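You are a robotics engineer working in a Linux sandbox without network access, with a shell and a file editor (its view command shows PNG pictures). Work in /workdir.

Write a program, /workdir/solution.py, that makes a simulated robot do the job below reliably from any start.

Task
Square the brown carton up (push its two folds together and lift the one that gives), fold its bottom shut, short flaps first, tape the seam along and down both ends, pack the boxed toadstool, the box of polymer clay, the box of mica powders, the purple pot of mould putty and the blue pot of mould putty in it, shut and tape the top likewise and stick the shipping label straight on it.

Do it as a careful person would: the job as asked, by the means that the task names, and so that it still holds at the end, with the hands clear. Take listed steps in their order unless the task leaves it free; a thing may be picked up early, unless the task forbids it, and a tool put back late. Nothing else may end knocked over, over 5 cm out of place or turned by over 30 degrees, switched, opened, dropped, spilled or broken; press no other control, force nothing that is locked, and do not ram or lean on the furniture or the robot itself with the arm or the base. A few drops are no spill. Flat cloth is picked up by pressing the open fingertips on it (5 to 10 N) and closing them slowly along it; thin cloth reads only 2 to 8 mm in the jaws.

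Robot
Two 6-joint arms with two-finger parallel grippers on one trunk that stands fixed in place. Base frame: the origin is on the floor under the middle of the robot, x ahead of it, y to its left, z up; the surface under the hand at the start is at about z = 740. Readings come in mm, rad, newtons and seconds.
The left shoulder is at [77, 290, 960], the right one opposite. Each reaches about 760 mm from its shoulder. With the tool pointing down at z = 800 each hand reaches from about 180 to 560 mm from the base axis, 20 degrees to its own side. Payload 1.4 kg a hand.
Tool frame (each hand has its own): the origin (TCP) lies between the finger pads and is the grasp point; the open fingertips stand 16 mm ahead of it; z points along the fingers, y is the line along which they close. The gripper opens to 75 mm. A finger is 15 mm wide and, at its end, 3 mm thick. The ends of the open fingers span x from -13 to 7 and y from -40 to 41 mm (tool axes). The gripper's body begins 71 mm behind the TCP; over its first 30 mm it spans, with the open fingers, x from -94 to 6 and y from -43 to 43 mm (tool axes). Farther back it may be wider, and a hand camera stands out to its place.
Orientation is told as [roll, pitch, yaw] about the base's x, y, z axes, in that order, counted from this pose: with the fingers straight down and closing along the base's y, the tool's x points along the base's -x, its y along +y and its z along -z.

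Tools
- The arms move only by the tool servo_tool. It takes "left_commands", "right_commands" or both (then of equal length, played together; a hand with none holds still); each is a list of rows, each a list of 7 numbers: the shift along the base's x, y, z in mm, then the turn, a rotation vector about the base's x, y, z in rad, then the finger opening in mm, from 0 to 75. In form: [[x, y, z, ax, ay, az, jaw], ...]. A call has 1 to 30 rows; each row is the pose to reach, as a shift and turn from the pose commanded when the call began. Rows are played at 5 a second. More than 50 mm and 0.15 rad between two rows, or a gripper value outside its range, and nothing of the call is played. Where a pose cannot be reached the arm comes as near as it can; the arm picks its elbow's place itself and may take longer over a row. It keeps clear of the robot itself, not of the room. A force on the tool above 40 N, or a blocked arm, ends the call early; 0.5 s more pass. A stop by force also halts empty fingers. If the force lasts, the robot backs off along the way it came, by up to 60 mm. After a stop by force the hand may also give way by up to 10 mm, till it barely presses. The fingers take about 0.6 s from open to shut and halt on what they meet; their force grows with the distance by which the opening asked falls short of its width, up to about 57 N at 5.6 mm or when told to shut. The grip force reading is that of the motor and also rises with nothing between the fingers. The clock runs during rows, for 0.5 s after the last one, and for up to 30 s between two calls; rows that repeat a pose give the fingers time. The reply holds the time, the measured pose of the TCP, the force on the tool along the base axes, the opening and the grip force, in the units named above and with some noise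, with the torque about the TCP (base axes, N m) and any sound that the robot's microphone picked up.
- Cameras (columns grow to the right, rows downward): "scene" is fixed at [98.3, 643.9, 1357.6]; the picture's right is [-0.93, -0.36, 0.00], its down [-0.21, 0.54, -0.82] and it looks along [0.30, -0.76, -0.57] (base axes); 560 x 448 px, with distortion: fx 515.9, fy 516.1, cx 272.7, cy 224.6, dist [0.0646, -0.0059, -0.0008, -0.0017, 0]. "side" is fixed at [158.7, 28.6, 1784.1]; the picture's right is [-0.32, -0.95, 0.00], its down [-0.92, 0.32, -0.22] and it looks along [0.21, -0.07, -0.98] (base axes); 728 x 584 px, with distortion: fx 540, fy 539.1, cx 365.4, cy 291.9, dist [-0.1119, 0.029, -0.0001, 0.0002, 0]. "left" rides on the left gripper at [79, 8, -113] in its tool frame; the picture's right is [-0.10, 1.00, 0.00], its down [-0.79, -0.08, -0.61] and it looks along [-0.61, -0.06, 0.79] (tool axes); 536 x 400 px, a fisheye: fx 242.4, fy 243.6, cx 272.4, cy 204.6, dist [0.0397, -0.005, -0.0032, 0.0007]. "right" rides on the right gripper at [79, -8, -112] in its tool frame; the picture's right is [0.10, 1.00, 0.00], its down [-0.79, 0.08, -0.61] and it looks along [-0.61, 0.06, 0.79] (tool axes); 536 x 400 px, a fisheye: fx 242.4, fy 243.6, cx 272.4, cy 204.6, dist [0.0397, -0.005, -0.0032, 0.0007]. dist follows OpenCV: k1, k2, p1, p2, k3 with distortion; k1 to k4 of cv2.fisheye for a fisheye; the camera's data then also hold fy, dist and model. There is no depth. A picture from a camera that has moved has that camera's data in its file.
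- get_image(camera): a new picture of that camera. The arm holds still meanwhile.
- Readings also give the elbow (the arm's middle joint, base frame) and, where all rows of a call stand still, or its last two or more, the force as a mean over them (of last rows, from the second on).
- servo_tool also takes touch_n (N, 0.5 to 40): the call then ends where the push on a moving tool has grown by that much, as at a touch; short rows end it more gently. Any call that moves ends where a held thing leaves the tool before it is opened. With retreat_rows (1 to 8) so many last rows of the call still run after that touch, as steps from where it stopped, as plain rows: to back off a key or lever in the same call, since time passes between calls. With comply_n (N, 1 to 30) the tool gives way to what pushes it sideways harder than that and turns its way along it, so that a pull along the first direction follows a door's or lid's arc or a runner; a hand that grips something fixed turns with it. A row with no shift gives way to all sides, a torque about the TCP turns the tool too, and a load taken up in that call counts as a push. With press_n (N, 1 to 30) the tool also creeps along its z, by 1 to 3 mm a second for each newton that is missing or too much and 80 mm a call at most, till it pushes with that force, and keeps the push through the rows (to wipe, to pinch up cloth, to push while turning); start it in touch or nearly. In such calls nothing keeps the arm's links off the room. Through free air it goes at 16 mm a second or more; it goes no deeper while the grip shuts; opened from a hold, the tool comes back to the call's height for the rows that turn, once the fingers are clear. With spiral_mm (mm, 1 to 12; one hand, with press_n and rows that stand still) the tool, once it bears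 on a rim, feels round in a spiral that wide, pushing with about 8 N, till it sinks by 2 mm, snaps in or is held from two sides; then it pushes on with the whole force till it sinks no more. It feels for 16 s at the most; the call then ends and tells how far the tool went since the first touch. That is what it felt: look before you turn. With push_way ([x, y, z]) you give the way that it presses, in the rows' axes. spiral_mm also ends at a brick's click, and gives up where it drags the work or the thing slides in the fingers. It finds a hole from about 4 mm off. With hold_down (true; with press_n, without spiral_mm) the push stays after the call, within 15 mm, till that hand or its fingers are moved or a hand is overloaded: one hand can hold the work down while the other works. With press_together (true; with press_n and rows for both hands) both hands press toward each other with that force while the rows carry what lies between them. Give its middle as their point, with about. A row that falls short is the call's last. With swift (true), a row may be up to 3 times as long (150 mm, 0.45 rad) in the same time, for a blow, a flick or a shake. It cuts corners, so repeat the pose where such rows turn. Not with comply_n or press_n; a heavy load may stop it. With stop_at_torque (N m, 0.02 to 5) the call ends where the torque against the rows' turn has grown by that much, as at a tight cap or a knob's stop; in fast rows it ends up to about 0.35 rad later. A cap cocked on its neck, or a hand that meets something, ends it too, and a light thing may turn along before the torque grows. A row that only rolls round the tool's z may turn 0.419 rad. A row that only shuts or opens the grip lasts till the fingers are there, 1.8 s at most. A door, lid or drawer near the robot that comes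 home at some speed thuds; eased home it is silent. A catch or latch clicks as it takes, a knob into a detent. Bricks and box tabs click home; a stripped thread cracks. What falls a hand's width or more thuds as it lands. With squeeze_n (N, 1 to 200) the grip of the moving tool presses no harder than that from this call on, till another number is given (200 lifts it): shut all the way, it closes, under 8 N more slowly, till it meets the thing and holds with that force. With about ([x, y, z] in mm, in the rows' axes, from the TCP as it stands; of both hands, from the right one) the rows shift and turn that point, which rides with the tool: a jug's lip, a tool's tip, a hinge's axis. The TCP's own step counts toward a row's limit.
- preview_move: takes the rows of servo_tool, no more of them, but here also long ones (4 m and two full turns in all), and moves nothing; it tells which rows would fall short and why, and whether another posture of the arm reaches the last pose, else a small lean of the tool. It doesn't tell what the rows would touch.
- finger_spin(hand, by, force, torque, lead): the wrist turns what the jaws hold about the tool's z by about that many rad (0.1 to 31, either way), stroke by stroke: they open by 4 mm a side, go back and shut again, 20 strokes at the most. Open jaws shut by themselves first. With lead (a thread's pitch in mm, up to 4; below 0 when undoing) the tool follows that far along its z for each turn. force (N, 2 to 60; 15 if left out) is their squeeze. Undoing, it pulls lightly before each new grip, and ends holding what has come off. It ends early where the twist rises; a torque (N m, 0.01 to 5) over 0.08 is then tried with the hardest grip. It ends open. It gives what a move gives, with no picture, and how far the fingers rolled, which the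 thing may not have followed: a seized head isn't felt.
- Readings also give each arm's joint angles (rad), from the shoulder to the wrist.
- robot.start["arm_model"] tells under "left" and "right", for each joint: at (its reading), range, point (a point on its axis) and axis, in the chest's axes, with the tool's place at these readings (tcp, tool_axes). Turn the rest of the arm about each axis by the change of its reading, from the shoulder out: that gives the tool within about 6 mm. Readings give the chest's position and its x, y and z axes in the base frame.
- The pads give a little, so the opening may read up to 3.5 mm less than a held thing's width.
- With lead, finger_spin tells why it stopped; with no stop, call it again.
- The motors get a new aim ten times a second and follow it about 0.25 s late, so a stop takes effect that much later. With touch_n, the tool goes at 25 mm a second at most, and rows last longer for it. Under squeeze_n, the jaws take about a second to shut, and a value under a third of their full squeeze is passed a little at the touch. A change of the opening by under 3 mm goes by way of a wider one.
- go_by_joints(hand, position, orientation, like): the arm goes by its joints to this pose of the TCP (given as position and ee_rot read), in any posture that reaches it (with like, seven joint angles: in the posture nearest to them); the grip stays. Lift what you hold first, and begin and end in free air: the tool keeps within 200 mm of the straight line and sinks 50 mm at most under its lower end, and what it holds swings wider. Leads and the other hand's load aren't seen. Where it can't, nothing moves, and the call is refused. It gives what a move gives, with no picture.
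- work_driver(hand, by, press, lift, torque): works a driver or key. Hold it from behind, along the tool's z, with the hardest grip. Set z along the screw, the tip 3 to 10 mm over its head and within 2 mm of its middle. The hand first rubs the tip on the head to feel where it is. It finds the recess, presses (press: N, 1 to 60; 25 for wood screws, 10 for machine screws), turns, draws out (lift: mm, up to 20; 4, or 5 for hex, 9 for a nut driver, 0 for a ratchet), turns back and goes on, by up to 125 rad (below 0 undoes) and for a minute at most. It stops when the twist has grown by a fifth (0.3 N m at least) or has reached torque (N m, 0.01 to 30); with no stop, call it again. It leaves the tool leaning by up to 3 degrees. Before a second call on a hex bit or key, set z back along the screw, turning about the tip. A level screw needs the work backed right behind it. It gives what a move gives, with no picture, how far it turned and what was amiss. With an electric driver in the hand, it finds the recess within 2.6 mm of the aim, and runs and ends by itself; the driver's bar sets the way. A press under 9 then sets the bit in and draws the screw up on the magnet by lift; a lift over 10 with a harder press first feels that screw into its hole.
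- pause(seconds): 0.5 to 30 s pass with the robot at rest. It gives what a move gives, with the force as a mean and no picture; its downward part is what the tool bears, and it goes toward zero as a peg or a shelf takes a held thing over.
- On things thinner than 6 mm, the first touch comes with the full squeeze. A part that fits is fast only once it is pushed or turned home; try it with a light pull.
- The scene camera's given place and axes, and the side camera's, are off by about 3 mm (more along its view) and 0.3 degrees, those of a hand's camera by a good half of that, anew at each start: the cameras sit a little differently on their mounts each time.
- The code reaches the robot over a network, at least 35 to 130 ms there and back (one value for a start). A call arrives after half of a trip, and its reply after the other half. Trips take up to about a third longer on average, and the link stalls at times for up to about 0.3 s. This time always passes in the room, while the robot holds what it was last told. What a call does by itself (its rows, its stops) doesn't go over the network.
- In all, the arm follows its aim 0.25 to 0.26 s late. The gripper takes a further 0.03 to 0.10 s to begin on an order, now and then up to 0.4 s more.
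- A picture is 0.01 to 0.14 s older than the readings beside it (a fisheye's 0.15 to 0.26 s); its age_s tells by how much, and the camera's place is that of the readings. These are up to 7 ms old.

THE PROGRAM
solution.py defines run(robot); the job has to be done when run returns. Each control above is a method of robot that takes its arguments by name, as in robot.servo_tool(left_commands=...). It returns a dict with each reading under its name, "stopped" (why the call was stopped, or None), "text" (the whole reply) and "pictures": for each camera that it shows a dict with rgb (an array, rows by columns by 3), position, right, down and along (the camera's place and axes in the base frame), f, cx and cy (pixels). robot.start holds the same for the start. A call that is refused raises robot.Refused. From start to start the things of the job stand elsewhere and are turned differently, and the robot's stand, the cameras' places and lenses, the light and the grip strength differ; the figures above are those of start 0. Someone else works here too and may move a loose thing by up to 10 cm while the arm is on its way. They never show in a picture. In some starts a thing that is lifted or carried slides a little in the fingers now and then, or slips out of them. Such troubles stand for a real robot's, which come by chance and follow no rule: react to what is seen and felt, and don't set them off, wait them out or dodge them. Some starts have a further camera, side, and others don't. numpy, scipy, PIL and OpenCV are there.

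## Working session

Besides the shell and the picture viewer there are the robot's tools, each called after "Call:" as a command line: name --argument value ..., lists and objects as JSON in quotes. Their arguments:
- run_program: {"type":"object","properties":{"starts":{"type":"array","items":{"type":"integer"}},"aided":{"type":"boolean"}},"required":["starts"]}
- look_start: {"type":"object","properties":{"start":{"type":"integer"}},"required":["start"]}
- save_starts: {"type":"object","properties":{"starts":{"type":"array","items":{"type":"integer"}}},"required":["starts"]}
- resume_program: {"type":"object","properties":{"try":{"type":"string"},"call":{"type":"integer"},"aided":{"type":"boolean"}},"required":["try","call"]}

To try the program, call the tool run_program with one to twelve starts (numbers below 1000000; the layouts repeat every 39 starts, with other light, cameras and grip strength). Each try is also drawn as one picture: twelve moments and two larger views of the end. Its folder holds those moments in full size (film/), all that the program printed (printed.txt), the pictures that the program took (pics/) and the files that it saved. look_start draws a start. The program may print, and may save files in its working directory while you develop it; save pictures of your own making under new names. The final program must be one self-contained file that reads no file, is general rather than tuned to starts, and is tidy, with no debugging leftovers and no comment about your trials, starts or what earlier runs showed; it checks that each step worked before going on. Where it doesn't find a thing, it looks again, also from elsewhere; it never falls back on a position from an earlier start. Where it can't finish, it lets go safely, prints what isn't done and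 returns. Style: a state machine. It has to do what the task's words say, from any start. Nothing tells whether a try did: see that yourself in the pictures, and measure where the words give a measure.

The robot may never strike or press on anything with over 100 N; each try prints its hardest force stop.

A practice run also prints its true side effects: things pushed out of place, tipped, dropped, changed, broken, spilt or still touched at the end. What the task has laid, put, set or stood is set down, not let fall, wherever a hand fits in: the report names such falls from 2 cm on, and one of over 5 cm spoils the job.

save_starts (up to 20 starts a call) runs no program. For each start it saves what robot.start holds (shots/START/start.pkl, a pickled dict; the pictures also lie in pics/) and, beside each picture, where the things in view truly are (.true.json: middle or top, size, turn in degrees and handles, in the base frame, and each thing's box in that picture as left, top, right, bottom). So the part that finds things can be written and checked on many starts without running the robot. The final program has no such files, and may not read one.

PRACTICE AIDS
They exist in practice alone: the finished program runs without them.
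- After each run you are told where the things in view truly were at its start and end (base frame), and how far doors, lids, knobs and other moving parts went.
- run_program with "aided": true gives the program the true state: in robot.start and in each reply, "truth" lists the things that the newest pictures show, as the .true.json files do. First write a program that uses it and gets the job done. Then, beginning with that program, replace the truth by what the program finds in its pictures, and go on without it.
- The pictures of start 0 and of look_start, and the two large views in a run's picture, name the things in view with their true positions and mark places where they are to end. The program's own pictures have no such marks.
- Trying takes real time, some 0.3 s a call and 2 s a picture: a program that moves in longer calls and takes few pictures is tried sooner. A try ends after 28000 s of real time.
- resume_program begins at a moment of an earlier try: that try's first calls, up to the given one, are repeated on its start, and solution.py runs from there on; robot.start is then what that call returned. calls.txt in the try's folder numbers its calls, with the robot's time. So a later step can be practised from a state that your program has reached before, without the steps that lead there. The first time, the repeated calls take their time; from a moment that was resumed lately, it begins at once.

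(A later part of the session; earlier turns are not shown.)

```bash
cd /workdir && sed -n 1,560p src/50_job.py | cut -c1-220
```

```text
# ---------------------------------------------------------------- the job

# How a hand holds an item: its lean (degrees) about the line of closing, and how far along the item from its middle.
HOLDS = np.array([(lean, shift) for lean in range(-15, 51, 5) for shift in (0, 0.15, 0.3)])
PLAIN_GRIP, TAPING_GRIP = turn(Y, -10) @ DOWN, turn(Y, -27) @ turn(Z, 180) @ DOWN
LABEL_DIP = 47
CREASE_HEIGHTS = [(3.5, 9), (3.5, 10.5), (3.5, 7.5), (5, 9)]
VISITS = {"inspect": 80, "recover": 25, "pack": 25, "fold_short_flap": 14, "survey": 3}
Transfer = namedtuple("Transfer", "score arm take put")


def likeness(choices, R):
    """1 for the same orientation, 0 for a quarter turn away."""
    return (np.einsum("nij,ij->n", choices, R) - 1) / 2


def firmness(choices):
    """How well a hand can press down: best with the wrist right above the fingertips."""
    return -2 * norm((choices @ unit(Chain.WRIST - TIP))[:, :2])


def tour(start, postures, count):
    """So many postures that differ most from each other, in an order that makes a short way."""
    chosen = [start]
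    for _ in range(count):
        chosen.append(postures[norm((postures[:, None] - chosen) / (postures.std(0) + 1e-6)).min(1).argmax()])
    q = chosen.pop(0)
    while chosen:
        q = chosen.pop(norm(chosen - q).argmin())
        yield q


def pushing(force):
    """A waypoint that only changes the push."""
    return None, None, None, force


def jaws(width):
    """Waypoints that give the fingers time to reach an opening."""
    return [(None, None, width)] * 5


def check_grip(arm, name, least, most):
    if not least <= arm.width <= most:
        raise Trouble(f"the {arm.side} hand has no hold of the {name}")


class Job:
    """The state machine. Each state is a method that returns the next one."""

    def __init__(self, robot):
        self.rig = Rig(robot)
        self.left, self.right = self.rig.arms
        self.eyes = Eyes(self.rig)
        self.table = self.leaflet = self.printer = self.carton = self.gun = self.gun_home = self.label = None
        self.items, self.contents, self.slots, self.site = [], {}, None, None
        self.parked, self.taped, self.smoothed, self.visits = False, set(), False, Counter()

    def run(self):
        state = self.survey
        while state:
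            self.visits[state.__name__] += 1
            if self.visits[state.__name__] > VISITS.get(state.__name__, 6):
                state = self.give_up
            try:
                state = state()
            except Exception as trouble:
                print(f"{state.__name__}: {trouble}")
                troubled(self, trouble)  # DEBUG
                state = self.recover
            state = stepped(self, state)  # DEBUG
        print("Not done: " + ", ".join(self.undone()) if self.undone() else "The job is done.")

    def undone(self):
        steps = {"squaring the carton": isinstance(self.carton, Carton),
                 "shutting and taping the bottom": BOTTOM_UP in self.taped,
                 **{f"packing the {item.name}": item.name in self.contents for item in GOODS},
                 "shutting and taping the top": UPRIGHT in self.taped, "sticking the label on": self.smoothed,
                 "putting the tape gun back": not self.gun_home or self.gun.close_to(self.gun_home)}
        return [step for step, done in steps.items() if not done]

    # ------------------------------------------------------------ after a mishap

    def first_time(self, mishap):
        """Some mishaps are worth one new attempt, and are put up with after that."""
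        self.visits[mishap] += 1
        return self.visits[mishap] == 1

    def let_go(self):
        """Ends all pushes, frees the hands, and puts back what they carry; only the label stays in the fingers."""
        self.rig.wait(0.5)
        for arm in self.rig.arms:
            arm.rest_where_it_is()
            if isinstance(arm.load.thing, (Gun, Item)) and arm.width < 8:
                self.note(replace(arm.load.thing, x=arm.p[0], y=arm.p[1]))
                arm.load = Load()
        self.rig.move({arm: jaws(0 if arm.load.thing else min(75, arm.width + 10)) for arm in self.rig.arms})
        for arm in self.rig.arms:
            self.back_off(arm)
        self.rig.resync()
        for arm in self.rig.arms:
            if isinstance(arm.load.thing, (Gun, Item)):
                self.stand_back(self.rig.other(arm))
                self.lay(arm, arm.load.thing)

    def back_off(self, arm):
        """Moves a hand a little, the way that frees it best."""
        ways = unit(np.vstack([Z, -arm.R[:, 2], ANY_WAY[:80, 2] + 0.6 * Z]))
        q = arm.angles(arm.p + ways[:, None] * vec(10, 25, 50)[:, None], arm.R)
        centres, radii = arm.balls(q)
        gap = np.minimum(gaps(centres, radii, self.obstacles()), gaps_between(centres, radii, *self.rig.other(arm).balls()))
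        score = np.minimum(gap, 15).sum(-1) + 300 * np.minimum(arm.slack(q), 0)
        self.rig.move({arm: [(arm.p + 50 * ways[score.sum(-1).argmax()],)]}, speed=50)

    def recover(self):
        """Lets go and finds everything anew."""
        self.let_go()
        if not self.slots:
            return self.survey
        self.carton = self.find(self.carton)
        views = self.eyes.look(*self.rig.arms)
        for thing in (self.gun, *self.items):
            found = self.see(thing, views) or self.find(thing)
            self.parked = self.parked and (thing is not self.gun or found.close_to(thing))
            self.note(found)
        return self.inspect

    def give_up(self):
        for step in (self.let_go, self.return_gun, self.finish):
            with suppress(Exception):
                if self.slots:
                    step()

    def finish(self):
        self.stand_back(*self.rig.arms)

    # ------------------------------------------------------------ planning

    def things(self, but=None):
        """What stands on the table besides the carton."""
        absent = None, but, self.left.load.thing, self.right.load.thing
        return [thing for thing in (self.leaflet, self.printer, self.gun, *self.items) if thing not in absent]

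    def note(self, thing):
        """Keeps in mind where the gun or an item is."""
        if isinstance(thing, Gun):
            self.gun = thing
            return
        self.items = [item for item in self.items if item.name != thing.name]
        if self.carton.roll == UPRIGHT and gaps(thing.origin + 10 * Z, 0, self.carton.body()) < 0:
            self.contents[thing.name] = thing, self.carton
        else:
            self.items.append(thing)

    @property
    def packed(self):
        return [item.riding(carton, self.carton) for item, carton in self.contents.values()]

    def around(self, but=None):
        return [block for thing in self.things(but) for block in thing.blocks()]

    def room(self, but=None):
        """What the arms keep clear of, the carton excepted."""
        return TRUNK + (self.table.blocks() if self.slots else UNEXPLORED) + self.around(but)

    def obstacles(self):
        return self.room() + (self.carton.blocks() if self.carton else [])

    def choose(self, arm, points, choices, jaw, avoid=(), touched=(), others=None, turns=np.eye(3), liking=0, but=None):
        """The tool orientation that leaves most room along a stroke."""
        score = arm.rate(np.reshape(points, (-1, 3)), turns @ choices[:, None], jaw, self.room(but) + list(avoid),
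                         touched, others)
        best = (score + liking).argmax()
        rated(arm, score[best], choices[best], points, turns, jaw, self.room(but) + list(avoid), touched)  # DEBUG
        if score[best] < -5:
            raise Trouble(f"the {arm.side} hand finds no posture for its work")
        return choices[best]

    def go(self, arm, p, R, jaw, speed=220):
        """Takes a hand to a pose through free air; the other arm makes way if it has nothing to do."""
        other, blocks = self.rig.other(arm), self.obstacles()
        goal = arm.angles(p, arm.eased(p, R))
        if arm.slack(goal) < -0.08:
            raise Trouble(f"the {arm.side} hand cannot reach {p.round()}")
        route = arm.route(goal, max(jaw, arm.width), blocks, other.balls())
        if other.idle and (not route or gaps_between(*arm.balls(np.linspace(arm.aim, goal, 6)[1:]), *other.balls()).min() < 50):
            arm.idle = False
            self.go(other, *other.aside, 75)
            route = arm.route(goal, max(jaw, arm.width), blocks, other.balls())
        if not route:
            raise Trouble(f"the {arm.side} arm finds no free way")
        self.rig.follow(arm, route, jaw, speed)

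    def vantages(self, arm, target, nearest, farthest):
        """Poses of a hand that have room and show a point from above, and the camera's place for each."""
        arm.steer(TIP)
        points, eyes = self.eyes.vantages(arm, target, nearest, farthest)
        able = np.flatnonzero(unit(eyes - target)[:, 2] > 0.55)
        score = arm.rate(points[able, None], ANY_WAY[able, None], 75, self.obstacles(), (), self.rig.other(arm).balls())
        able = able[score > np.clip(0.7 * score.max(), 0, 0.4)]
        if not len(able):
            p, R = arm.aside
            return p[None], R[None], p[None]
        return points[able], ANY_WAY[able], eyes[able]

    def stand_back(self, *arms, target=None, swing=0):
        """Takes hands out of the way, to where their cameras see the carton or another thing."""
        target = np.round((target or self.carton).middle / 40 + 0.3 * Z) * 40
        for arm in sorted(arms, key=lambda arm: -arm.sign * arm.p[1]):
            points, axes, eyes = self.vantages(arm, target, 360, 460)
            cost = (norm(eyes - target - turn(Z, -arm.sign * swing) @ vec(-40, 290 * arm.sign, 290))
                    + 60 * norm(arm.angles(points, axes)[:, 4:] - (math.pi / 2, 0)) + self.eyes.hidden(target, eyes))
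            best = cost.argmin()
            if norm(arm.p - points[best]) > 1:
                self.go(arm, points[best], axes[best], 0 if arm.load.thing else 75)
            arm.idle = not arm.load.thing

    def sited(self, carton):
        """The standing carton at a free place that both arms reach, with its length toward the left shoulder."""
        x, y = np.mgrid[240:580:10, -340:40:10].reshape(2, -1)
        c = np.column_stack([x, y, np.full(x.shape, TABLE + 20)])
        to_left, to_right = ((arm.base - c) * vec(1, 1, 0) for arm in self.rig.arms)
        t = unit(to_left)
        a, b = np.mgrid[-1:1:7j, -1:1:7j].reshape(2, -1, 1, 1)
        outline = c + a * 110 * t + b * 92 * np.cross(t, Z)
        free = gaps(outline, 0, self.around() + (self.gun_home.blocks() if self.taped else [])).min(0)
        inside = self.table.margin(outline).min(0)
        cost = (np.hypot(norm(to_left) - 545, 0.5 * (norm(to_right) - 420))
                + 3 * np.maximum(35 - free, 0) + 10 * np.maximum(15 - free, 0) + 10 * np.maximum(12 - inside, 0))
        best = cost.argmin()
        self.site = replace(carton, x=x[best], y=y[best], heading=bearing(t[best]))
        return self.site

    # ------------------------------------------------------------ looking

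    def survey(self):
        """Finds everything, and learns from pictures in many postures where the hands truly are."""
        arms = self.rig.arms
        views = []
        for ahead, aside, lean in ((330, 250, 8), (300, 400, 28)):
            for arm in arms:
                self.go(arm, vec(ahead, arm.sign * aside - 60, 1010), turn(Y, -lean) @ DOWN, 75)
            views += self.eyes.look(*arms)
        table = search(Table(250, 280), views, 200, (0,))
        flat = search(Flat(420, -150, 90), views, 280, range(-30, 31, 4), lambda p: table.margin(p) > 60)
        self.leaflet = Leaflet(*table.at(vec(470, -260, 0))[:2], level=TABLE + 30)
        for arm in arms:
            home = arm.p, arm.R
            postures = arm.angles(*self.vantages(arm, flat.at(arm.sign * 110 * X), 240, 400)[:2])
            for q in tour(arm.aim, postures, 8):
                with suppress(Trouble):
                    self.go(arm, *arm.pose(q), 75, speed=300)
                views += self.eyes.look(arm, fixed=False)
            self.go(arm, *home, 75, speed=300)
        (table, flat), support = fit([table, flat], views, reaches=(30, 20, 12, 6, 3, 2), calibrate=True)
        things = [search(thing, views, reach, turns, table.bears) for thing, reach, turns in (
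            (Leaflet(*table.at(vec(505, -260, 0))[:2]), 70, (0,)), (Printer(600, -350), 280, range(-60, 61, 6)),
            (Gun(420, -400), 280, range(-60, 61, 6)),
            *[(replace(item, x=480, y=100), 300, (0,) if item.round else range(0, 180, 10)) for item in GOODS])]
        things = [locate([thing], views, [table, flat, *[other for other in things if other is not thing]], 0.4)
                  or isinstance(thing, Leaflet) and thing for thing in things]
        if not all(things) or support[:, 0].sum() < 0.5 * support[:, 1].sum():
            raise Trouble("not everything is to be seen")
        things = fit([table, flat, *things], views, reaches=(3, 2), calibrate=True)[0]
        for arm in arms:
            arm.calibrate(self.eyes.cameras[arm.side].error[6:])
        self.table, self.carton, self.leaflet, self.printer, self.gun, *self.items = things
        self.slots = self.plan_slots()
        surveyed(self, views, support)  # DEBUG
        return self.inspect

    def see(self, thing, views, share=0.5, guesses=()):
        """Where a thing is, if the pictures show it about where it is expected."""
        scenery = [other for other in (self.table, self.carton, *self.things(), *self.packed) if other.name != thing.name]
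        return locate([thing, *guesses], views, scenery, share)

    def find(self, thing):
        """Looks for a thing, from several places if need be."""
        for swing, reach in ((0, 170), (35, 300), (-25, 400), (15, 400)):
            self.stand_back(*self.rig.arms, target=thing, swing=swing)
            views = self.eyes.look(*self.rig.arms)
            found = self.see(thing, views, 0.58) or self.see(thing, views, 0.5, [
                search(pose, views, reach, turns, self.table.bears) for pose, turns in thing.postures()])
            if found and norm(found.middle - thing.middle) < 45:
                return found
            thing = found or thing
        raise Trouble(f"the {thing.name} is not to be seen")

    def confirm(self, thing, *arms):
        """A last look at a thing before a hand touches it."""
        found = self.see(thing, self.eyes.look(*arms), 0.35)
        if not found or not found.close_to(thing):
            raise Trouble(f"the {thing.name} has moved")
        return found

    def inspect(self):
        """Looks at the carton, and tells from its condition what comes next."""
        self.rig.squeeze = FULL_SQUEEZE
        if not self.parked:
            return self.park_gun
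        carton = self.carton = self.find(self.carton)
        if carton.roll == LYING and carton.corner < 60:
< truncated lines 303-315 >
...          return self.fold_long_flaps if covered or min(carton.left, carton.right) > 63 else self.fold_short_flap
        self.carton = carton.shut()
        if carton.roll not in self.taped:
            return self.tape
        if carton.roll == BOTTOM_UP:
            return self.turn_over
        if not self.label:
            return self.lay_label if self.right.load.thing else self.take_label
        return self.return_gun if self.smoothed else self.smooth_label

    # ------------------------------------------------------------ the carton

    def square(self):
        """Raises the right fold while the left hand stops the other, and bends the walls past square so that they stay.

        The right hand straddles the fold: one finger pushes the wall, the other keeps the carton from sliding."""
        carton, left, right, move = self.carton, self.left, self.right, self.rig.move
        flat, corner = carton.flattened(), carton.corner
        t = flat.axes[:, 0]
        n = np.cross(t, Z)
        far_edge = flat.origin + 127 * n + 10 * Z + np.outer(range(-30, 191, 20), t)
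        shift = max((-50 * t + away * n for away in np.linspace(np.clip(375 - flat.x, 0, 70), 0, 8)),
                    key=lambda shift: min(12, gaps(far_edge + shift, 0, self.around()).min()))
        stop = 187 * t + 3.5 * Z
        strokes = {left: np.array([stop + 6 * Z, stop + shift + 15 * Z]),
                   right: np.array([flat.fold(corner) + 11 * Z - 8 * t, flat.fold(60), flat.fold(90) + shift, flat.fold(135) + shift])}
        leans = np.mgrid[20:36:5, 0:41:5].reshape(2, -1).T
        choices = {arm: np.array([turn(t, -back) @ tool_axes(-arm.sign * t * sin(out) - Z * cos(out),
                                                             x=-0.25 * arm.sign * t * (back > 0) - n) for out, back in leans])
                   for arm in strokes}
        c = max((flat.origin + aside * n for aside in (0, -18, 18, -35, 35)), key=lambda c: min(
            0.4, *[arm.rate(c + strokes[arm], choices[arm][:, None], 0, self.room()).max() for arm in strokes]))
        for arm, height in zip(strokes, CREASE_HEIGHTS[(self.visits["square"] - 1) % len(CREASE_HEIGHTS)]):
            R = self.choose(arm, c + strokes[arm], choices[arm], 0, liking=(leans[:, 0] - leans[:, 1]) / 100)
            jaw = max(0, height / abs(R[2, 1]) - 6)
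            arm.steer_upper_tip(R, jaw)
            self.go(arm, c + strokes[arm][0] + 50 * Z, R, jaw)
        c = c + self.confirm(carton, left, right).flattened().origin - flat.origin
        move({left: [(c + stop + 8 * Z,)]})
        move({left: [(c + stop - 2 * Z, None, None, -6 * Z)]}, speed=15)
        if corner < 14:
            corner = self.lift_fold(flat, c, max(2, corner))
            c = c + 7 * t

        def astride(angle, moved=NO_PUSH, effort=1):
            down = np.interp(angle, (40, 75, 99, 103, 135), (0, 1.5, 1.5, 6, 3))
            ahead = (0.015 * angle + (down + 0.5) * cos(angle)) / sin(angle)
            return (c + moved + flat.fold(angle) + 5 * Z + np.interp(angle, (60, 135), (40, 14)) * t, None, None,
                    effort * (ahead * t - down * Z))

        first = astride(corner - 2, -12 * t)[0]
        right.steer_upper_tip(right.R, 36)
        move({right: [(first + 45 * Z, None, 36), (first,)]}, speed=60)
        snap(self, "astride")  # DEBUG
        move({left: [pushing(-6 * Z - 2 * t)], right: [astride(a) for a in np.linspace(corner, 75, 6)]}, speed=50)
        snap(self, "raised")  # DEBUG
        leaning = rot((math.asin(-left.R[:, 2] @ t) - math.radians(42)) * n) @ left.R
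        move({left: [(c + stop + 10 * Z, None, None, -2 * t), (c + stop + 10 * Z - 50 * t,),
                     (c + stop + 10 * Z + shift,), (None, leaning, None, -1.5 * t)],
              right: [(), astride(78, -50 * t), *[astride(a, shift) for a in (80, 90, 99, 103)]]}, speed=40)
        snap(self, "shifted")  # DEBUG
        move({left: [(left.p + 22 * t + 15 * Z, None, None, NO_PUSH), (left.p + 45 * t + 60 * Z,), (left.p + 130 * t + 130 * Z,)]})
        snap(self, "left")  # DEBUG
        move({right: [astride(a, shift) for a in range(111, 136, 8)]}, speed=60)
        snap(self, "over")  # DEBUG
        move({right: [astride(a, shift, 0) for a in range(125, 84, -10)] + [astride(72, shift + 45 * Z, 0)]}, speed=60)
        self.carton = replace(flat, x=flat.x + shift[0], y=flat.y + shift[1]).opened(78)
        return self.inspect

    def lift_fold(self, flat, c, begin):
        """Pushes the two folds together and lifts the right one; gives the angle at which the walls then stay.

        The carton only gives if each fold is pushed at the height of its crease. So one finger of each hand stands on
        the table, and the jaws are opened till the tip of the other one is at that height."""
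        left, right, move = self.left, self.right, self.rig.move
        t, first, on_table = flat.axes[:, 0], c + flat.fold(begin), begin < 6
        move({right: [(first - 8 * t + 8 * Z,)]})
        move({left: [(), pushing(-6 * Z - 2 * t), pushing(-6 * Z - 3 * t), pushing(-6 * Z - 4 * t)],
              right: [(first + along * t, None, None, (ahead * t - down * Z) * on_table)
                      for along, ahead, down in ((-8, 0, 2), (0, 2, 2), (4, 4.5, 2.5), (7, 8, 3.5))]}, speed=6)
        snap(self, "push")  # DEBUG
        pivot = c + right.pose()[0] - first
        steps = [(a, force) for a, force in ((10, 8), (12, 22), (14, 22), (22, 13), (35, 7), (50, 5), (63, 4), (77, 3)) if a > begin]
        for part in (steps[:-2], steps[-2:]):
            move({left: [pushing(-6 * Z - 0.85 * force * t) for _, force in part],
                  right: [(pivot + flat.fold(a), None, None, force * t - a / 30 * Z) for a, force in part]}, speed=40)
            snap(self, "up")  # DEBUG
            if (right.p - right.pose()[0]) @ t > 20:
                move({left: [pushing(-3 * Z)], right: [(first - 25 * t + 5 * Z, None, None, NO_PUSH)]}, speed=40)
                raise Trouble("the fold does not give")
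        move({left: [pushing(-6 * Z)], right: [(pivot + flat.fold(a), None, None, NO_PUSH) for a in (65, 50)]
              + [(pivot + flat.fold(45) - 70 * t,)]}, speed=70)
        return 26

    def lifts(self, poses):
        """How high the carton has to be raised in each pose to clear what stands around."""
        around = self.around()
        for pose in poses:
            corners = np.concatenate([wall.corners() for wall in pose.walls()])
            points = (corners[:, None] + corners) / 2
            yield next((h for h in range(14, 70, 8) if gaps(points + h * Z, 0, around).min() > 12), 70) * Z

    def stand_up(self):
        """Pinches the upper flap of the end that faces the robot and swings the carton onto its other end."""
        start, arm, move = self.carton, self.left, self.rig.move
        goal = self.sited(replace(start, roll=start.roll + 90))
        poses, bends = start.on_the_way(goal, 7), np.linspace(30, 10, 7)
        turns = np.array([pose.axes @ turn(X, bend) for pose, bend in zip(poses, bends)])
        turns = turns @ turns[0].T
        pinch = np.array([pose.on_flap(FAR, -bend, 60)[0] + 15 * pose.axes[:, 0] for pose, bend in zip(poses, bends)])
        carried = pinch + list(self.lifts(poses))
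        first, normal = start.on_flap(FAR, start.far - 8, 60)[0] + 15 * start.axes[:, 0], start.on_flap(FAR, -30, 0)[1]
        choices = closing_along(normal, 3)
        self.stand_back(self.right)
        arm.steer(PAD)
        R = self.choose(arm, [first, *carried[2:5:2], pinch[-1]], choices[choices[:, :, 2] @ start.up < -0.35], 20,
                        turns=turns[::2])
        self.go(arm, first + 20 * start.up - 30 * R[:, 2], R, 60)
        self.confirm(start, *self.rig.arms)
        move({arm: [(first,), (pinch[0], None, 20)] + jaws(0)}, speed=40)
        check_grip(arm, "flap", 1, 6)
        self.carton = goal
        move({arm: [(p, B @ R) for p, B in zip(carried, turns)]}, speed=70)
        snap(self, "carried")  # DEBUG
        move({arm: [(pinch[-1] - 4 * Z,), ()] + jaws(50)
              + [(pinch[-1] + 50 * Z,)]}, speed=40)
        return self.inspect

    def pinch_flap(self, arm, k):
        """Takes hold of an open flap's upper edge, leaning away from the other hand."""
        carton = self.carton
        p, normal = carton.on_flap(k, getattr(carton, k), 60)
        own_side, choices = arm.sign * carton.axes[:, 0], closing_along(normal, 3)
        p, choices = p + 60 * own_side * (k == NEAR), choices[choices[:, 2, 2] < -0.5]
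        arm.steer(PAD)
        R = self.choose(arm, [p, p + 45 * Z], choices, 20, [carton.flap(j) for j in SIDES if j != k],
                        liking=-choices[:, :, 2] @ (own_side + 0.3 * Z))
        self.go(arm, p + 45 * Z, R, 55)
        self.confirm(carton, *self.rig.arms)
        self.rig.move({arm: [(p,), ()] + jaws(0)}, speed=50)
        check_grip(arm, "flap", 1, 6)

    def fold_short_flap(self):
        """Bends a short flap in so far that it stays nearly level.

        The other hand keeps the carton square by the opposite flap or, once that is folded, by the near one."""
        carton = self.carton
        arm, holder, k = (self.left, self.right, LEFT) if carton.left < 64 else (self.right, self.left, RIGHT)
        held = RIGHT if k == LEFT and carton.right < 15 else NEAR
        self.stand_back(arm)
        self.pinch_flap(holder, held)

        def tip(angle):
            bent = carton.sheared(np.interp(angle, (0, 25), (carton.corner, 90)), held).with_flap(k, angle)
            p, normal = bent.on_flap(k, angle, 62 - max(angle, 0) / 20, 6)
            aside = np.interp(angle, (50, 100), (25, 0)) * (held == NEAR)
            return p - aside * bent.across, -normal * np.interp(angle, (0, 20, 45, 136), (0, 2.6, 4.3, 5)), bent

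        axes = []
        for angle in (136, 75, 30, 0):
            p, _, bent = tip(angle)
            axes.insert(0, self.choose(arm, p, ANY_WAY, 0, (), bent.looks(), holder.balls(),
                                       liking=2 * likeness(ANY_WAY, axes[0]) if axes else 0))
        angles = np.linspace(min(getattr(carton, k), 40) - 22, 136, 14)
        axes = Slerp((angles[0], 55, 100, 136), Rotation.from_matrix(axes))(angles).as_matrix()
        points, pushes, bents = zip(*map(tip, angles))
        stroke_check(self, arm, k, angles, axes, tip)  # DEBUG
        self.go(arm, points[0], axes[0], 0)
        self.rig.move({arm: [(p, R, None, push) for p, R, push in zip(points, axes, pushes)],
                       holder: [(None, turn(Z, (bent.corner - carton.corner) * (held == RIGHT)) @ holder.R, None,
                                 push * vec(-0.7, -0.7, 0) - 2 * Z) for bent, push in zip(bents, pushes)]}, speed=50)
        snap(self, "bent")  # DEBUG
        self.rig.move({arm: [(p, R, None, NO_PUSH) for p, R in zip(points, axes)][:5:-1], holder: [pushing(NO_PUSH)]}, speed=70)
        self.carton = tip(76)[2]
        self.stand_back(arm)
        self.rig.move({holder: jaws(50) + [(holder.p + 45 * Z,)]})
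        return self.inspect

    def fold_long_flaps(self):
        """Shuts the long flaps over the short ones; ends with the left hand holding both down."""
        carton, left, right, move = self.carton, self.left, self.right, self.rig.move
        top, t, n = carton.frame()

        self.stand_back(left)
        right.steer(TIP)
        if max(carton.far, carton.near) < 25:
            between = top - 32 * carton.across - 13 * Z
            R = self.choose(right, [between, between + 45 * Z], closing_along(carton.side(LEFT)[1], 3), 75,
                            [carton.flap(FAR, a) for a in (0, 20, 40)] + [carton.flap(NEAR)])
            self.go(right, between + 45 * Z, R, 75)
            self.confirm(carton, left)
            move({right: [(between, None, None, -3 * Z)]}, speed=40)
        snap(self, "pressed")  # DEBUG

        angles = np.linspace(carton.far, 60, 5)
        left.steer(PAD)
        corner = np.array([carton.on_flap(FAR, a, 62)[0] + 93 * t for a in angles])
        turns = np.array([turn(-t, a) for a in angles])
        choices = closing_along(n, 5)
        R = self.choose(left, corner, choices, 6, [carton.flap(NEAR, a) for a in (0, 20, 40, 60)], carton.body(),
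                        right.balls(), turns, -0.5 * choices[:, :, 2] @ t)
        self.go(left, corner[0] - 45 * turns[0] @ R[:, 2], turns[0] @ R, 45)
        move({left: [(corner[0],), ()] + jaws(0)}, speed=50)
        check_grip(left, "flap", 1, 6)
        move({left: [(corner[i], turns[i] @ R, None, -(i + 1) * Z) for i in range(1, 5)]}, speed=50)
        if right.push.any():
            move({right: [(right.p + 45 * Z - 10 * n, None, None, NO_PUSH)]})
        snap(self, "far")  # DEBUG

        self.carton = replace(carton, left=88, right=88, far=60)
        hinge = carton.on_flap(FAR, 0, 0)[0]
        left.steer(PAD + left.R.T @ (hinge - left.p))
        plough = np.array([(-15, -112, 58, 0, 0), (-15, -95, 58, 3, 1), (-20, -80, 56, 6, 2), (-30, -60, 53, 6, 3),
                           (-45, -35, 48, 5, 4), (-52, -22, 30, 4, 6), (-52, -20, 15, 2, 8), (-50, -20, 3, 0, 10)])
        way = [(top + step[:3] @ (t, n, Z), None, None, step[3:] @ (n, -Z)) for step in plough]
        choices = np.array([tool_axes(-Z + lean * n, x=-n) for lean in (0.2, 0.3, 0.4, 0.5)])
        self.go(right, way[0][0], self.choose(right, [w[0] for w in way], choices, 0, liking=-choices[:, :, 2] @ n), 0)
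        move({right: way[1:], left: [pushing(-4 * Z - ahead * n) for ahead in plough[1:, 3]]}, speed=50)
        snap(self, "near")  # DEBUG
        left.steer(PAD)
        eased = carton.on_flap(FAR, 35, 62)[0] + 93 * t
        move({right: [pushing(-13 * Z)], left: [(eased, turn(-t, 35) @ R, None, NO_PUSH), *jaws(20), (eased + 40 * t,)]},
             speed=50)
        move({right: [(None, turn(n, 33) @ right.R, None, -7.5 * Z)]})

        self.carton = replace(carton.shut(), far=max(carton.far, 34))
        left.steer(TIP)
        angles = (25, 45, 60, 75, 90)
        way = [carton.on_flap(FAR, a, 66 - a / 13, 5) for a in angles]
        points = np.array([p for p, _ in way]) - 18 * n + 18 * t
        choices = closing_along(n, 3)
        R = self.choose(left, points, choices, 34, (), carton.body(), right.balls(), liking=firmness(choices))
        self.go(left, points[0] + 25 * Z, R, 34)
        move({left: [(p, None, None, -normal * (a - 25) / 10) for p, (_, normal), a in zip(points, way, angles)]}, speed=50)
        move({left: [pushing(-9.5 * Z)], right: [pushing(NO_PUSH), (right.p + 40 * Z - 50 * n - 40 * t,)]})
        self.carton = carton.shut()
        self.stand_back(right)
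        self.carton = self.confirm(self.carton, right)
        if min(self.carton.far, self.carton.near) < 78:
            raise Trouble("the long flaps do not lie flat")
        self.carton = self.carton.shut()
        return self.tape

    # ------------------------------------------------------------ carrying

    def take(self, arm, thing, p, R):
```

```bash
cd /workdir && cat src/20_arm.py
```

```text
# ---------------------------------------------------------------- the arms

TIP, PAD = vec(-3, 0, 16), vec(-3, 0, 4)
FULL_SQUEEZE = 200
# The hand as balls (x, y, z, radius) in the tool frame; a finger's y counts from its inner face.
FINGER = np.array([(-8, 2, 14, 2), (2, 2, 14, 2), (0, 3, 0, 4), (-1, 5, -15, 5), (-4, 8, -32, 8), (-8, 12, -54, 12),
                   (-20, 3, 1, 4), (-33, 4, -13, 5), (-46, 6, -28, 7), (-62, 10, -44, 10), (-83, 12, -57, 12),
                   (-18, 6, -20, 7), (-25, 10, -40, 10), (-45, 12, -55, 12)], float)
PALM = np.array([(x, y, -76, 12) for x in (-83, -58, -32, -6) for y in (-30, 30)]
                + [(-83, 0, -76, 12), (-6, 0, -76, 12), (-88, 0, -97, 12), (-45, 0, -105, 29), (-45, 0, -140, 29),
                   (-44, 0, -170, 29), (84, 8, -119, 16)] + [(x, 3 + x / 14, -121, 7) for x in range(-6, 66, 11)], float)
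# What a hand carries: the thing as it lay, the point and the tool's axes of the grip in the thing's frame, and in the
# tool frame its mass (kg), where that acts, and its shape as balls.
Load = namedtuple("Load", "thing point axes mass middle balls", defaults=(None, None, None, 0.0, TIP, np.zeros((0, 4))))


class Arm:
    """One soft arm: its calibration, its shape, and the pose that it was last sent to."""
    FRICTION = vec(4, 10, 9, 7, 8, 7) / 1000
    STIFFNESS = vec(80, 80, 80, 10, 10, 10)
    FLEX = vec(0, 0.9, 0.9, 4.6, 4, 4) / 1000
    PLAY = vec(2.5, 0.6, 0.3, 0.3, 1.3, 1) / 1000
    idle = astray = False

    def __init__(self, start, side):
        self.side = side
        self.chain = self.nominal = Chain(start, side)
        self.sign, self.base = self.chain.sign, self.chain.base
        self.aside = vec(310, 470 * self.sign, 1080), turn(Z, 35 * self.sign) @ turn(Y, -40) @ DOWN
        self.offset, self.way = np.zeros(6), np.zeros(6)
        self.load, self.point = Load(), TIP
        self.read(start)
        self.jaw, self.sent = self.width, self.read_pose
        self.rest_where_it_is()

    def read(self, reply):
        s = self.side
        self.q = np.array(reply[s + "_joint angles"])[Chain.JOINTS]
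        self.read_pose = (np.array(reply[s + "_position"]),
                          Rotation.from_euler("xyz", reply[s + "_ee_rot"]).as_matrix() @ DOWN)
        self.force = np.array(reply[s + "_contact_force"])
        self.width = reply[s + "_grip_width"]

    def rest_where_it_is(self):
        self.push = NO_PUSH
        self.aim = self.true_angles()
        self.p, self.R = self.pose()

    def calibrate(self, error):
        """Takes over the offsets of the six joints and the errors of the base."""
        self.aim = self.aim + error[:6] - self.offset
        self.offset, self.chain = error[:6], self.nominal.moved(error[6:])
        self.p, self.R = self.pose(self.aim)

    def torques(self, q, push):
        """Joint torques (N m) from the arm's own weight, and from its load and from what it pushes on."""
        p, R, o, axes = self.chain.forward(q)
        middles = np.array([(o[1] + o[2]) / 2, (o[2] + o[3]) / 2, (o[3] + o[4]) / 2, o[5], p + R @ vec(-44, 0, -100),
                            p + R @ self.load.middle, p + R @ self.point])
        forces = np.vstack([np.outer([1.3, 1.0, 0.45, 0.4, 0.6, self.load.mass], -9.8 * Z), -push])
        each = (np.cross(middles[:, None] - o, forces[:, None]) * axes).sum(-1) / 1000
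        return np.tril(each[:5], 1).sum(0), each[5:].sum(0)

    def true_angles(self):
        return self.q + self.offset + self.FLEX * sum(self.torques(self.q, self.push)) - self.PLAY * self.way

    def pose(self, q=None):
        """Where the steered point truly is, and the tool's axes."""
        p, R = self.chain.forward(self.true_angles() if q is None else q)[:2]
        return p + R @ self.point, R

    def steer(self, point):
        """Make this point of the tool frame the one that waypoints refer to."""
        self.p, self.point = self.p + self.R @ (point - self.point), point

    def steer_upper_tip(self, R, jaw):
        """Steers the fingertip that is foremost when the hand leans out to its own side."""
        self.steer(vec(5 if R[2, 0] < -0.02 else -3, -self.sign * (jaw / 2 + 3), 16))

    def carry(self, thing, point, axes):
        """From now on a thing is in the hand; the steered point and the tool's axes are given in the thing's frame."""
        balls = np.column_stack([self.point + (thing.balls[:, :3] - point) @ axes, thing.balls[:, 3]])
        self.load = Load(thing, point, axes, thing.mass, self.point + (thing.balance - point) @ axes, balls)

    def angles(self, p, R):
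        return self.chain.inverse(p - R @ self.point, R)

    def slack(self, q):
        return self.chain.slack(q - self.offset)

    def eased(self, p, R):
        """The tool's axes, tilted no more than it takes to reach a place."""
        return NUDGES[np.minimum(self.slack(self.angles(p, NUDGES @ R)), 0).argmax()] @ R

    def strain(self, q, push):
        """How far a push bends the arm; from 1 on, the robot takes it for blocked at the end of a call."""
        p, R = self.chain.forward(np.array([q, q - self.torques(q, push)[1] / self.STIFFNESS]))[:2]
        return max(norm(p[0] - p[1]) / 100, norm(rotvec(R[0] @ R[1].T)) / 0.3)

    def command(self, q, push):
        """The pose to send so that the arm truly comes to these angles and pushes there with that force."""
        self.way = np.clip(self.way + (q - self.aim) / 0.004, -1, 1)
        self.aim = q
        own, outer = self.torques(q, push)
        q = q - self.offset - self.FLEX * (own + outer) + (self.FRICTION + self.PLAY) * self.way - outer / self.STIFFNESS
        return self.nominal.forward(np.clip(q, self.chain.low - 0.02, self.chain.high + 0.02))[:2]

    def hand_balls(self, jaw):
        finger = FINGER + vec(0, jaw / 2, 0, 0)
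        return np.vstack([finger, finger * vec(1, -1, 1, 1), PALM * vec(1, self.sign, 1, 1), self.load.balls])

    def balls(self, q=None, jaw=None):
        """Centres and radii of balls that fill the hand, its load and the arm."""
        p, R, o, axes = self.chain.forward(self.aim if q is None else q)
        hand = self.hand_balls(self.width if jaw is None else jaw)
        shoulder, elbow, pitch, wrist = np.moveaxis(o[..., 1:5, :], -2, 0)
        side = self.sign * axes[..., 4, :]
        crank = elbow + 0.24 * np.cross(pitch - elbow, axes[..., 2, :])
        limb = ([(wrist + 62 * side, 39), ((wrist + pitch) / 2 + 35 * side, 38), (pitch, 42), (elbow, 48)]
                + [(crank + t * (pitch - crank), 36) for t in (0, 0.2, 0.4, 0.6, 0.8)]
                + [(shoulder + t * (elbow - shoulder), 38) for t in (0.55, 0.78)])
        centres = np.concatenate([p[..., None, :] + hand[:, :3] @ np.swapaxes(R, -1, -2),
                                  np.stack([c for c, _ in limb], -2)], -2)
        return centres, np.r_[hand[:, 3], [r for _, r in limb]]

    def room_wanted(self):
        """The gap that each ball should keep: little at the fingertips, whose place is best known."""
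        hand = self.hand_balls(0)
        return np.r_[np.clip(0.15 * norm(hand[:, :3] - self.point), 3, 16), np.full(11, 22)]

    def rate(self, points, axes, jaw, blocks, touched=(), others=None):
        """Rates strokes, given as points (T, 3) or (N, T, 3) and tool axes (N, T, 3, 3): 1 is roomy, 0 just possible.

        The balls at the steered point may meet the touched blocks. others are balls (T, M, 3) with their radii."""
        q = self.angles(points, axes)
        score = self.slack(q).min(-1) / 0.25
        able = np.flatnonzero(score > 0)
        score[score <= 0] -= 100
        if len(able):
            centres, radii = self.balls(q[able], jaw)
            wanted = self.room_wanted()
            gap = gaps(centres, radii, blocks)
            far = wanted > 3
            gap[..., far] = np.minimum(gap[..., far], gaps(centres[..., far, :], radii[far], touched))
            if others is not None:
                gap = np.minimum(gap, gaps_between(centres, radii, *others) - 12)
            score[able] = np.minimum(score[able], (gap / wanted).min((-1, -2)))
        return np.minimum(score, 0.9 + 0.1 * score)

    def route(self, goal, jaw, blocks, others):
        """Joint angles to pass on the way to a goal so that the arm keeps clear; None if there are none."""
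        start, steps = self.aim, np.linspace(0, 1, 9)[:, None]
        weights = vec(450, 450, 400, 260, 200, 120)

        def gap(q):
            centres, radii = self.balls(q, jaw)
            return np.minimum(gaps(centres, radii, blocks), gaps_between(centres, radii, *others) - 12)

        at_ends = gap(np.array([start, goal]))

        def cost(vias):
            nodes = np.concatenate([np.tile(start, (len(vias), 1, 1)), vias, np.tile(goal, (len(vias), 1, 1))], 1)
            legs = np.diff(nodes, axis=1)
            q = (nodes[:, :-1, None] + steps * legs[:, :, None]).reshape(len(vias), -1, 6)
            wanted = np.minimum(at_ends[0] + 0.1 * norm((q - start) * weights)[..., None] - 2,
                                at_ends[1] + 0.1 * norm((q - goal) * weights)[..., None] - 2)
            lack = np.maximum(np.minimum(wanted, 28) - gap(q), 0).max(-1)
            wrist = self.chain.forward(q)[2][..., 4, :] - self.base
            overhead = np.maximum(np.maximum(150 - norm(wrist[..., :2]), wrist[..., 2] - 370), 0)
            return norm(legs * weights).sum(-1) + 60 * lack.max(-1) + (10 * lack + 5 * overhead).sum(-1), lack.max(-1)

        best = np.array([(2 * start + goal) / 3, (start + 2 * goal) / 3])
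        (least,), (lack,) = cost(best[None])
        ends = [self.pose(q) for q in (start, goal)]
        for attempt, spread in enumerate((110, 80, 50, 30, 20, 150, 60, 30, 15)):
            if lack < 1 or (attempt == 5 and lack < 12):
                break
            vias = best + RANDOM.normal(size=(50, 2, 6)) * spread / weights * (RANDOM.random((50, 2, 1)) < 0.8)
            if attempt == 0:
                raised = [[self.angles(p + up * Z - back * R[:, 2], R) for p, R in ends]
                          for up in (0, 50, 100, 160, 230) for back in (0, 60, 130)]
                vias = np.concatenate([vias, raised])
            vias = np.clip(vias, self.chain.low + self.offset, self.chain.high + self.offset)
            costs, lacks = cost(vias)
            k = costs.argmin()
            if costs[k] < least:
                best, least, lack = vias[k], costs[k], lacks[k]
        return [*best, goal] if lack < 24 else None


class Rig:
    """Both arms, moved together."""

    def __init__(self, robot):
        self.robot, self.heard, self.squeeze = robot, "", FULL_SQUEEZE
        self.left, self.right = self.arms = [Arm(robot.start, s) for s in ("left", "right")]

    def other(self, arm):
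        return self.right if arm is self.left else self.left

    def take(self, reply):
        for arm in self.arms:
            arm.read(reply)
        self.heard += "".join(line for line in reply["text"].splitlines() if line.startswith("heard"))
        return reply

    def wait(self, seconds):
        self.take(self.robot.pause(seconds=seconds))

    def move(self, paths, speed=100, spin=0.5):
        """Straight moves. paths maps arms to waypoints (place, axes, jaw, push); what is None or left out stays."""
        rows = {arm: [] for arm in paths}
        last = {arm: (arm.p, arm.R, arm.jaw, arm.push) for arm in paths}
        for i in range(max(map(len, paths.values()))):
            goals, count = {}, 1
            for arm, path in paths.items():
                given = tuple(path[min(i, len(path) - 1)]) + (None,) * 4
                goal = goals[arm] = [old if new is None else new for old, new in zip(last[arm], given)]
                goal[1] = arm.eased(*goal[:2])
                if i >= len(path) - 1:
                    goal[3] = goal[3] / max(1, arm.strain(arm.angles(*goal[:2]), goal[3]) / 0.85)
                count = max(count, math.ceil(5 * max(norm(goal[0] - last[arm][0]) / speed,
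                                                     norm(rotvec(goal[1] @ last[arm][1].T)) / spin,
                                                     norm(goal[3] - last[arm][3]) / 6)))
            for arm, (p, R, jaw, push) in goals.items():
                p0, R0, jaw0, push0 = last[arm]
                for t in np.arange(1, count + 1) / count:
                    q = arm.angles(p0 + t * (p - p0), rot(t * rotvec(R @ R0.T)) @ R0)
                    if arm.slack(q) < -0.08:
                        raise Trouble(f"the {arm.side} hand cannot reach {p.round()}")
                    rows[arm].append((q, jaw0 + t * (jaw - jaw0), push0 + t * (push - push0)))
            last = goals
        self.play(rows)

    def follow(self, arm, route, jaw, speed):
        """Takes an arm through a list of joint angles."""
        rows, q0 = [], arm.aim
        for q in route:
            count = math.ceil(5 * max(norm(arm.pose(q)[0] - arm.pose(q0)[0]) / speed, norm(q - q0) * 250 / speed, 0.1))
            rows += [(q0 + t * (q - q0), jaw if rows else arm.jaw, NO_PUSH) for t in np.arange(1, count + 1) / count]
            q0 = q
        self.play({arm: rows})

    def play(self, rows):
        """Plays rows (joint angles, jaw, push), cut into calls that the robot accepts."""
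        arms = list(rows)
        queue = list(zip(*[[arm.command(q, push) + (arm.strain(q, push), jaw) for q, jaw, push in rows[arm]]
                           for arm in arms]))
        for arm in arms:
            q, arm.jaw, arm.push = rows[arm][-1]
            (arm.p, arm.R), arm.idle = arm.pose(q), False
        fine, before = [], [arm.sent for arm in arms]
        while queue:
            steps = [(row[0] - p, rotvec(row[1] @ R.T)) for row, (p, R) in zip(queue[0], before)]
            if any(norm(shift) > 48 or norm(twist) > 0.14 for shift, twist in steps):
                queue.insert(0, [(p + shift / 2, rot(twist / 2) @ R, *row[2:])
                                 for (shift, twist), (p, R), row in zip(steps, before, queue[0])])
            else:
                fine.append(queue.pop(0))
                before = [row[:2] for row in fine[-1]]
        while fine:
            count = next((i for i, pair in enumerate(fine) if i == 30
                          or any(norm(rotvec(row[1] @ arm.sent[1].T)) > 1.2 for row, arm in zip(pair, arms))), len(fine))
            if count < len(fine):
                count = next((i for i in range(count, 0, -1) if all(row[2] < 0.8 for row in fine[i - 1])), count)
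            batch, fine = fine[:count], fine[count:]
            reply = self.take(self.robot.servo_tool(squeeze_n=self.squeeze, **{
                arm.side + "_commands": [np.r_[p - arm.sent[0], rotvec(R @ arm.sent[1].T), np.clip(jaw, 0, 75)].tolist()
                                         for p, R, _, jaw in column] for arm, column in zip(arms, zip(*batch))}))
            for arm, row in zip(arms, batch[-1]):
                arm.sent = row[:2]
            note(self, reply, batch[-1])  # DEBUG
            if reply["stopped"] or "out of reach" in reply["text"]:
                for arm in arms:
                    arm.sent, arm.astray = arm.read_pose, True
                    arm.rest_where_it_is()
                self.resync()
                raise Trouble(reply["stopped"] or "a pose is out of reach")

    def resync(self):
        """After a call that fell short, makes the poses reached the commanded ones; in tight places that has to wait."""
        for arm in self.arms:
            if arm.astray:
                reply, pose = self.take(self.robot.pause(seconds=0.5)), arm.read_pose
                with suppress(self.robot.Refused):
                    self.take(self.robot.go_by_joints(hand=arm.side, **{
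                        name: list(reply[f"{arm.side}_{reading}"])
                        for name, reading in (("position", "position"), ("orientation", "ee_rot"), ("like", "joint angles"))}))
                    arm.sent, arm.astray = pose, False
                arm.rest_where_it_is()
```

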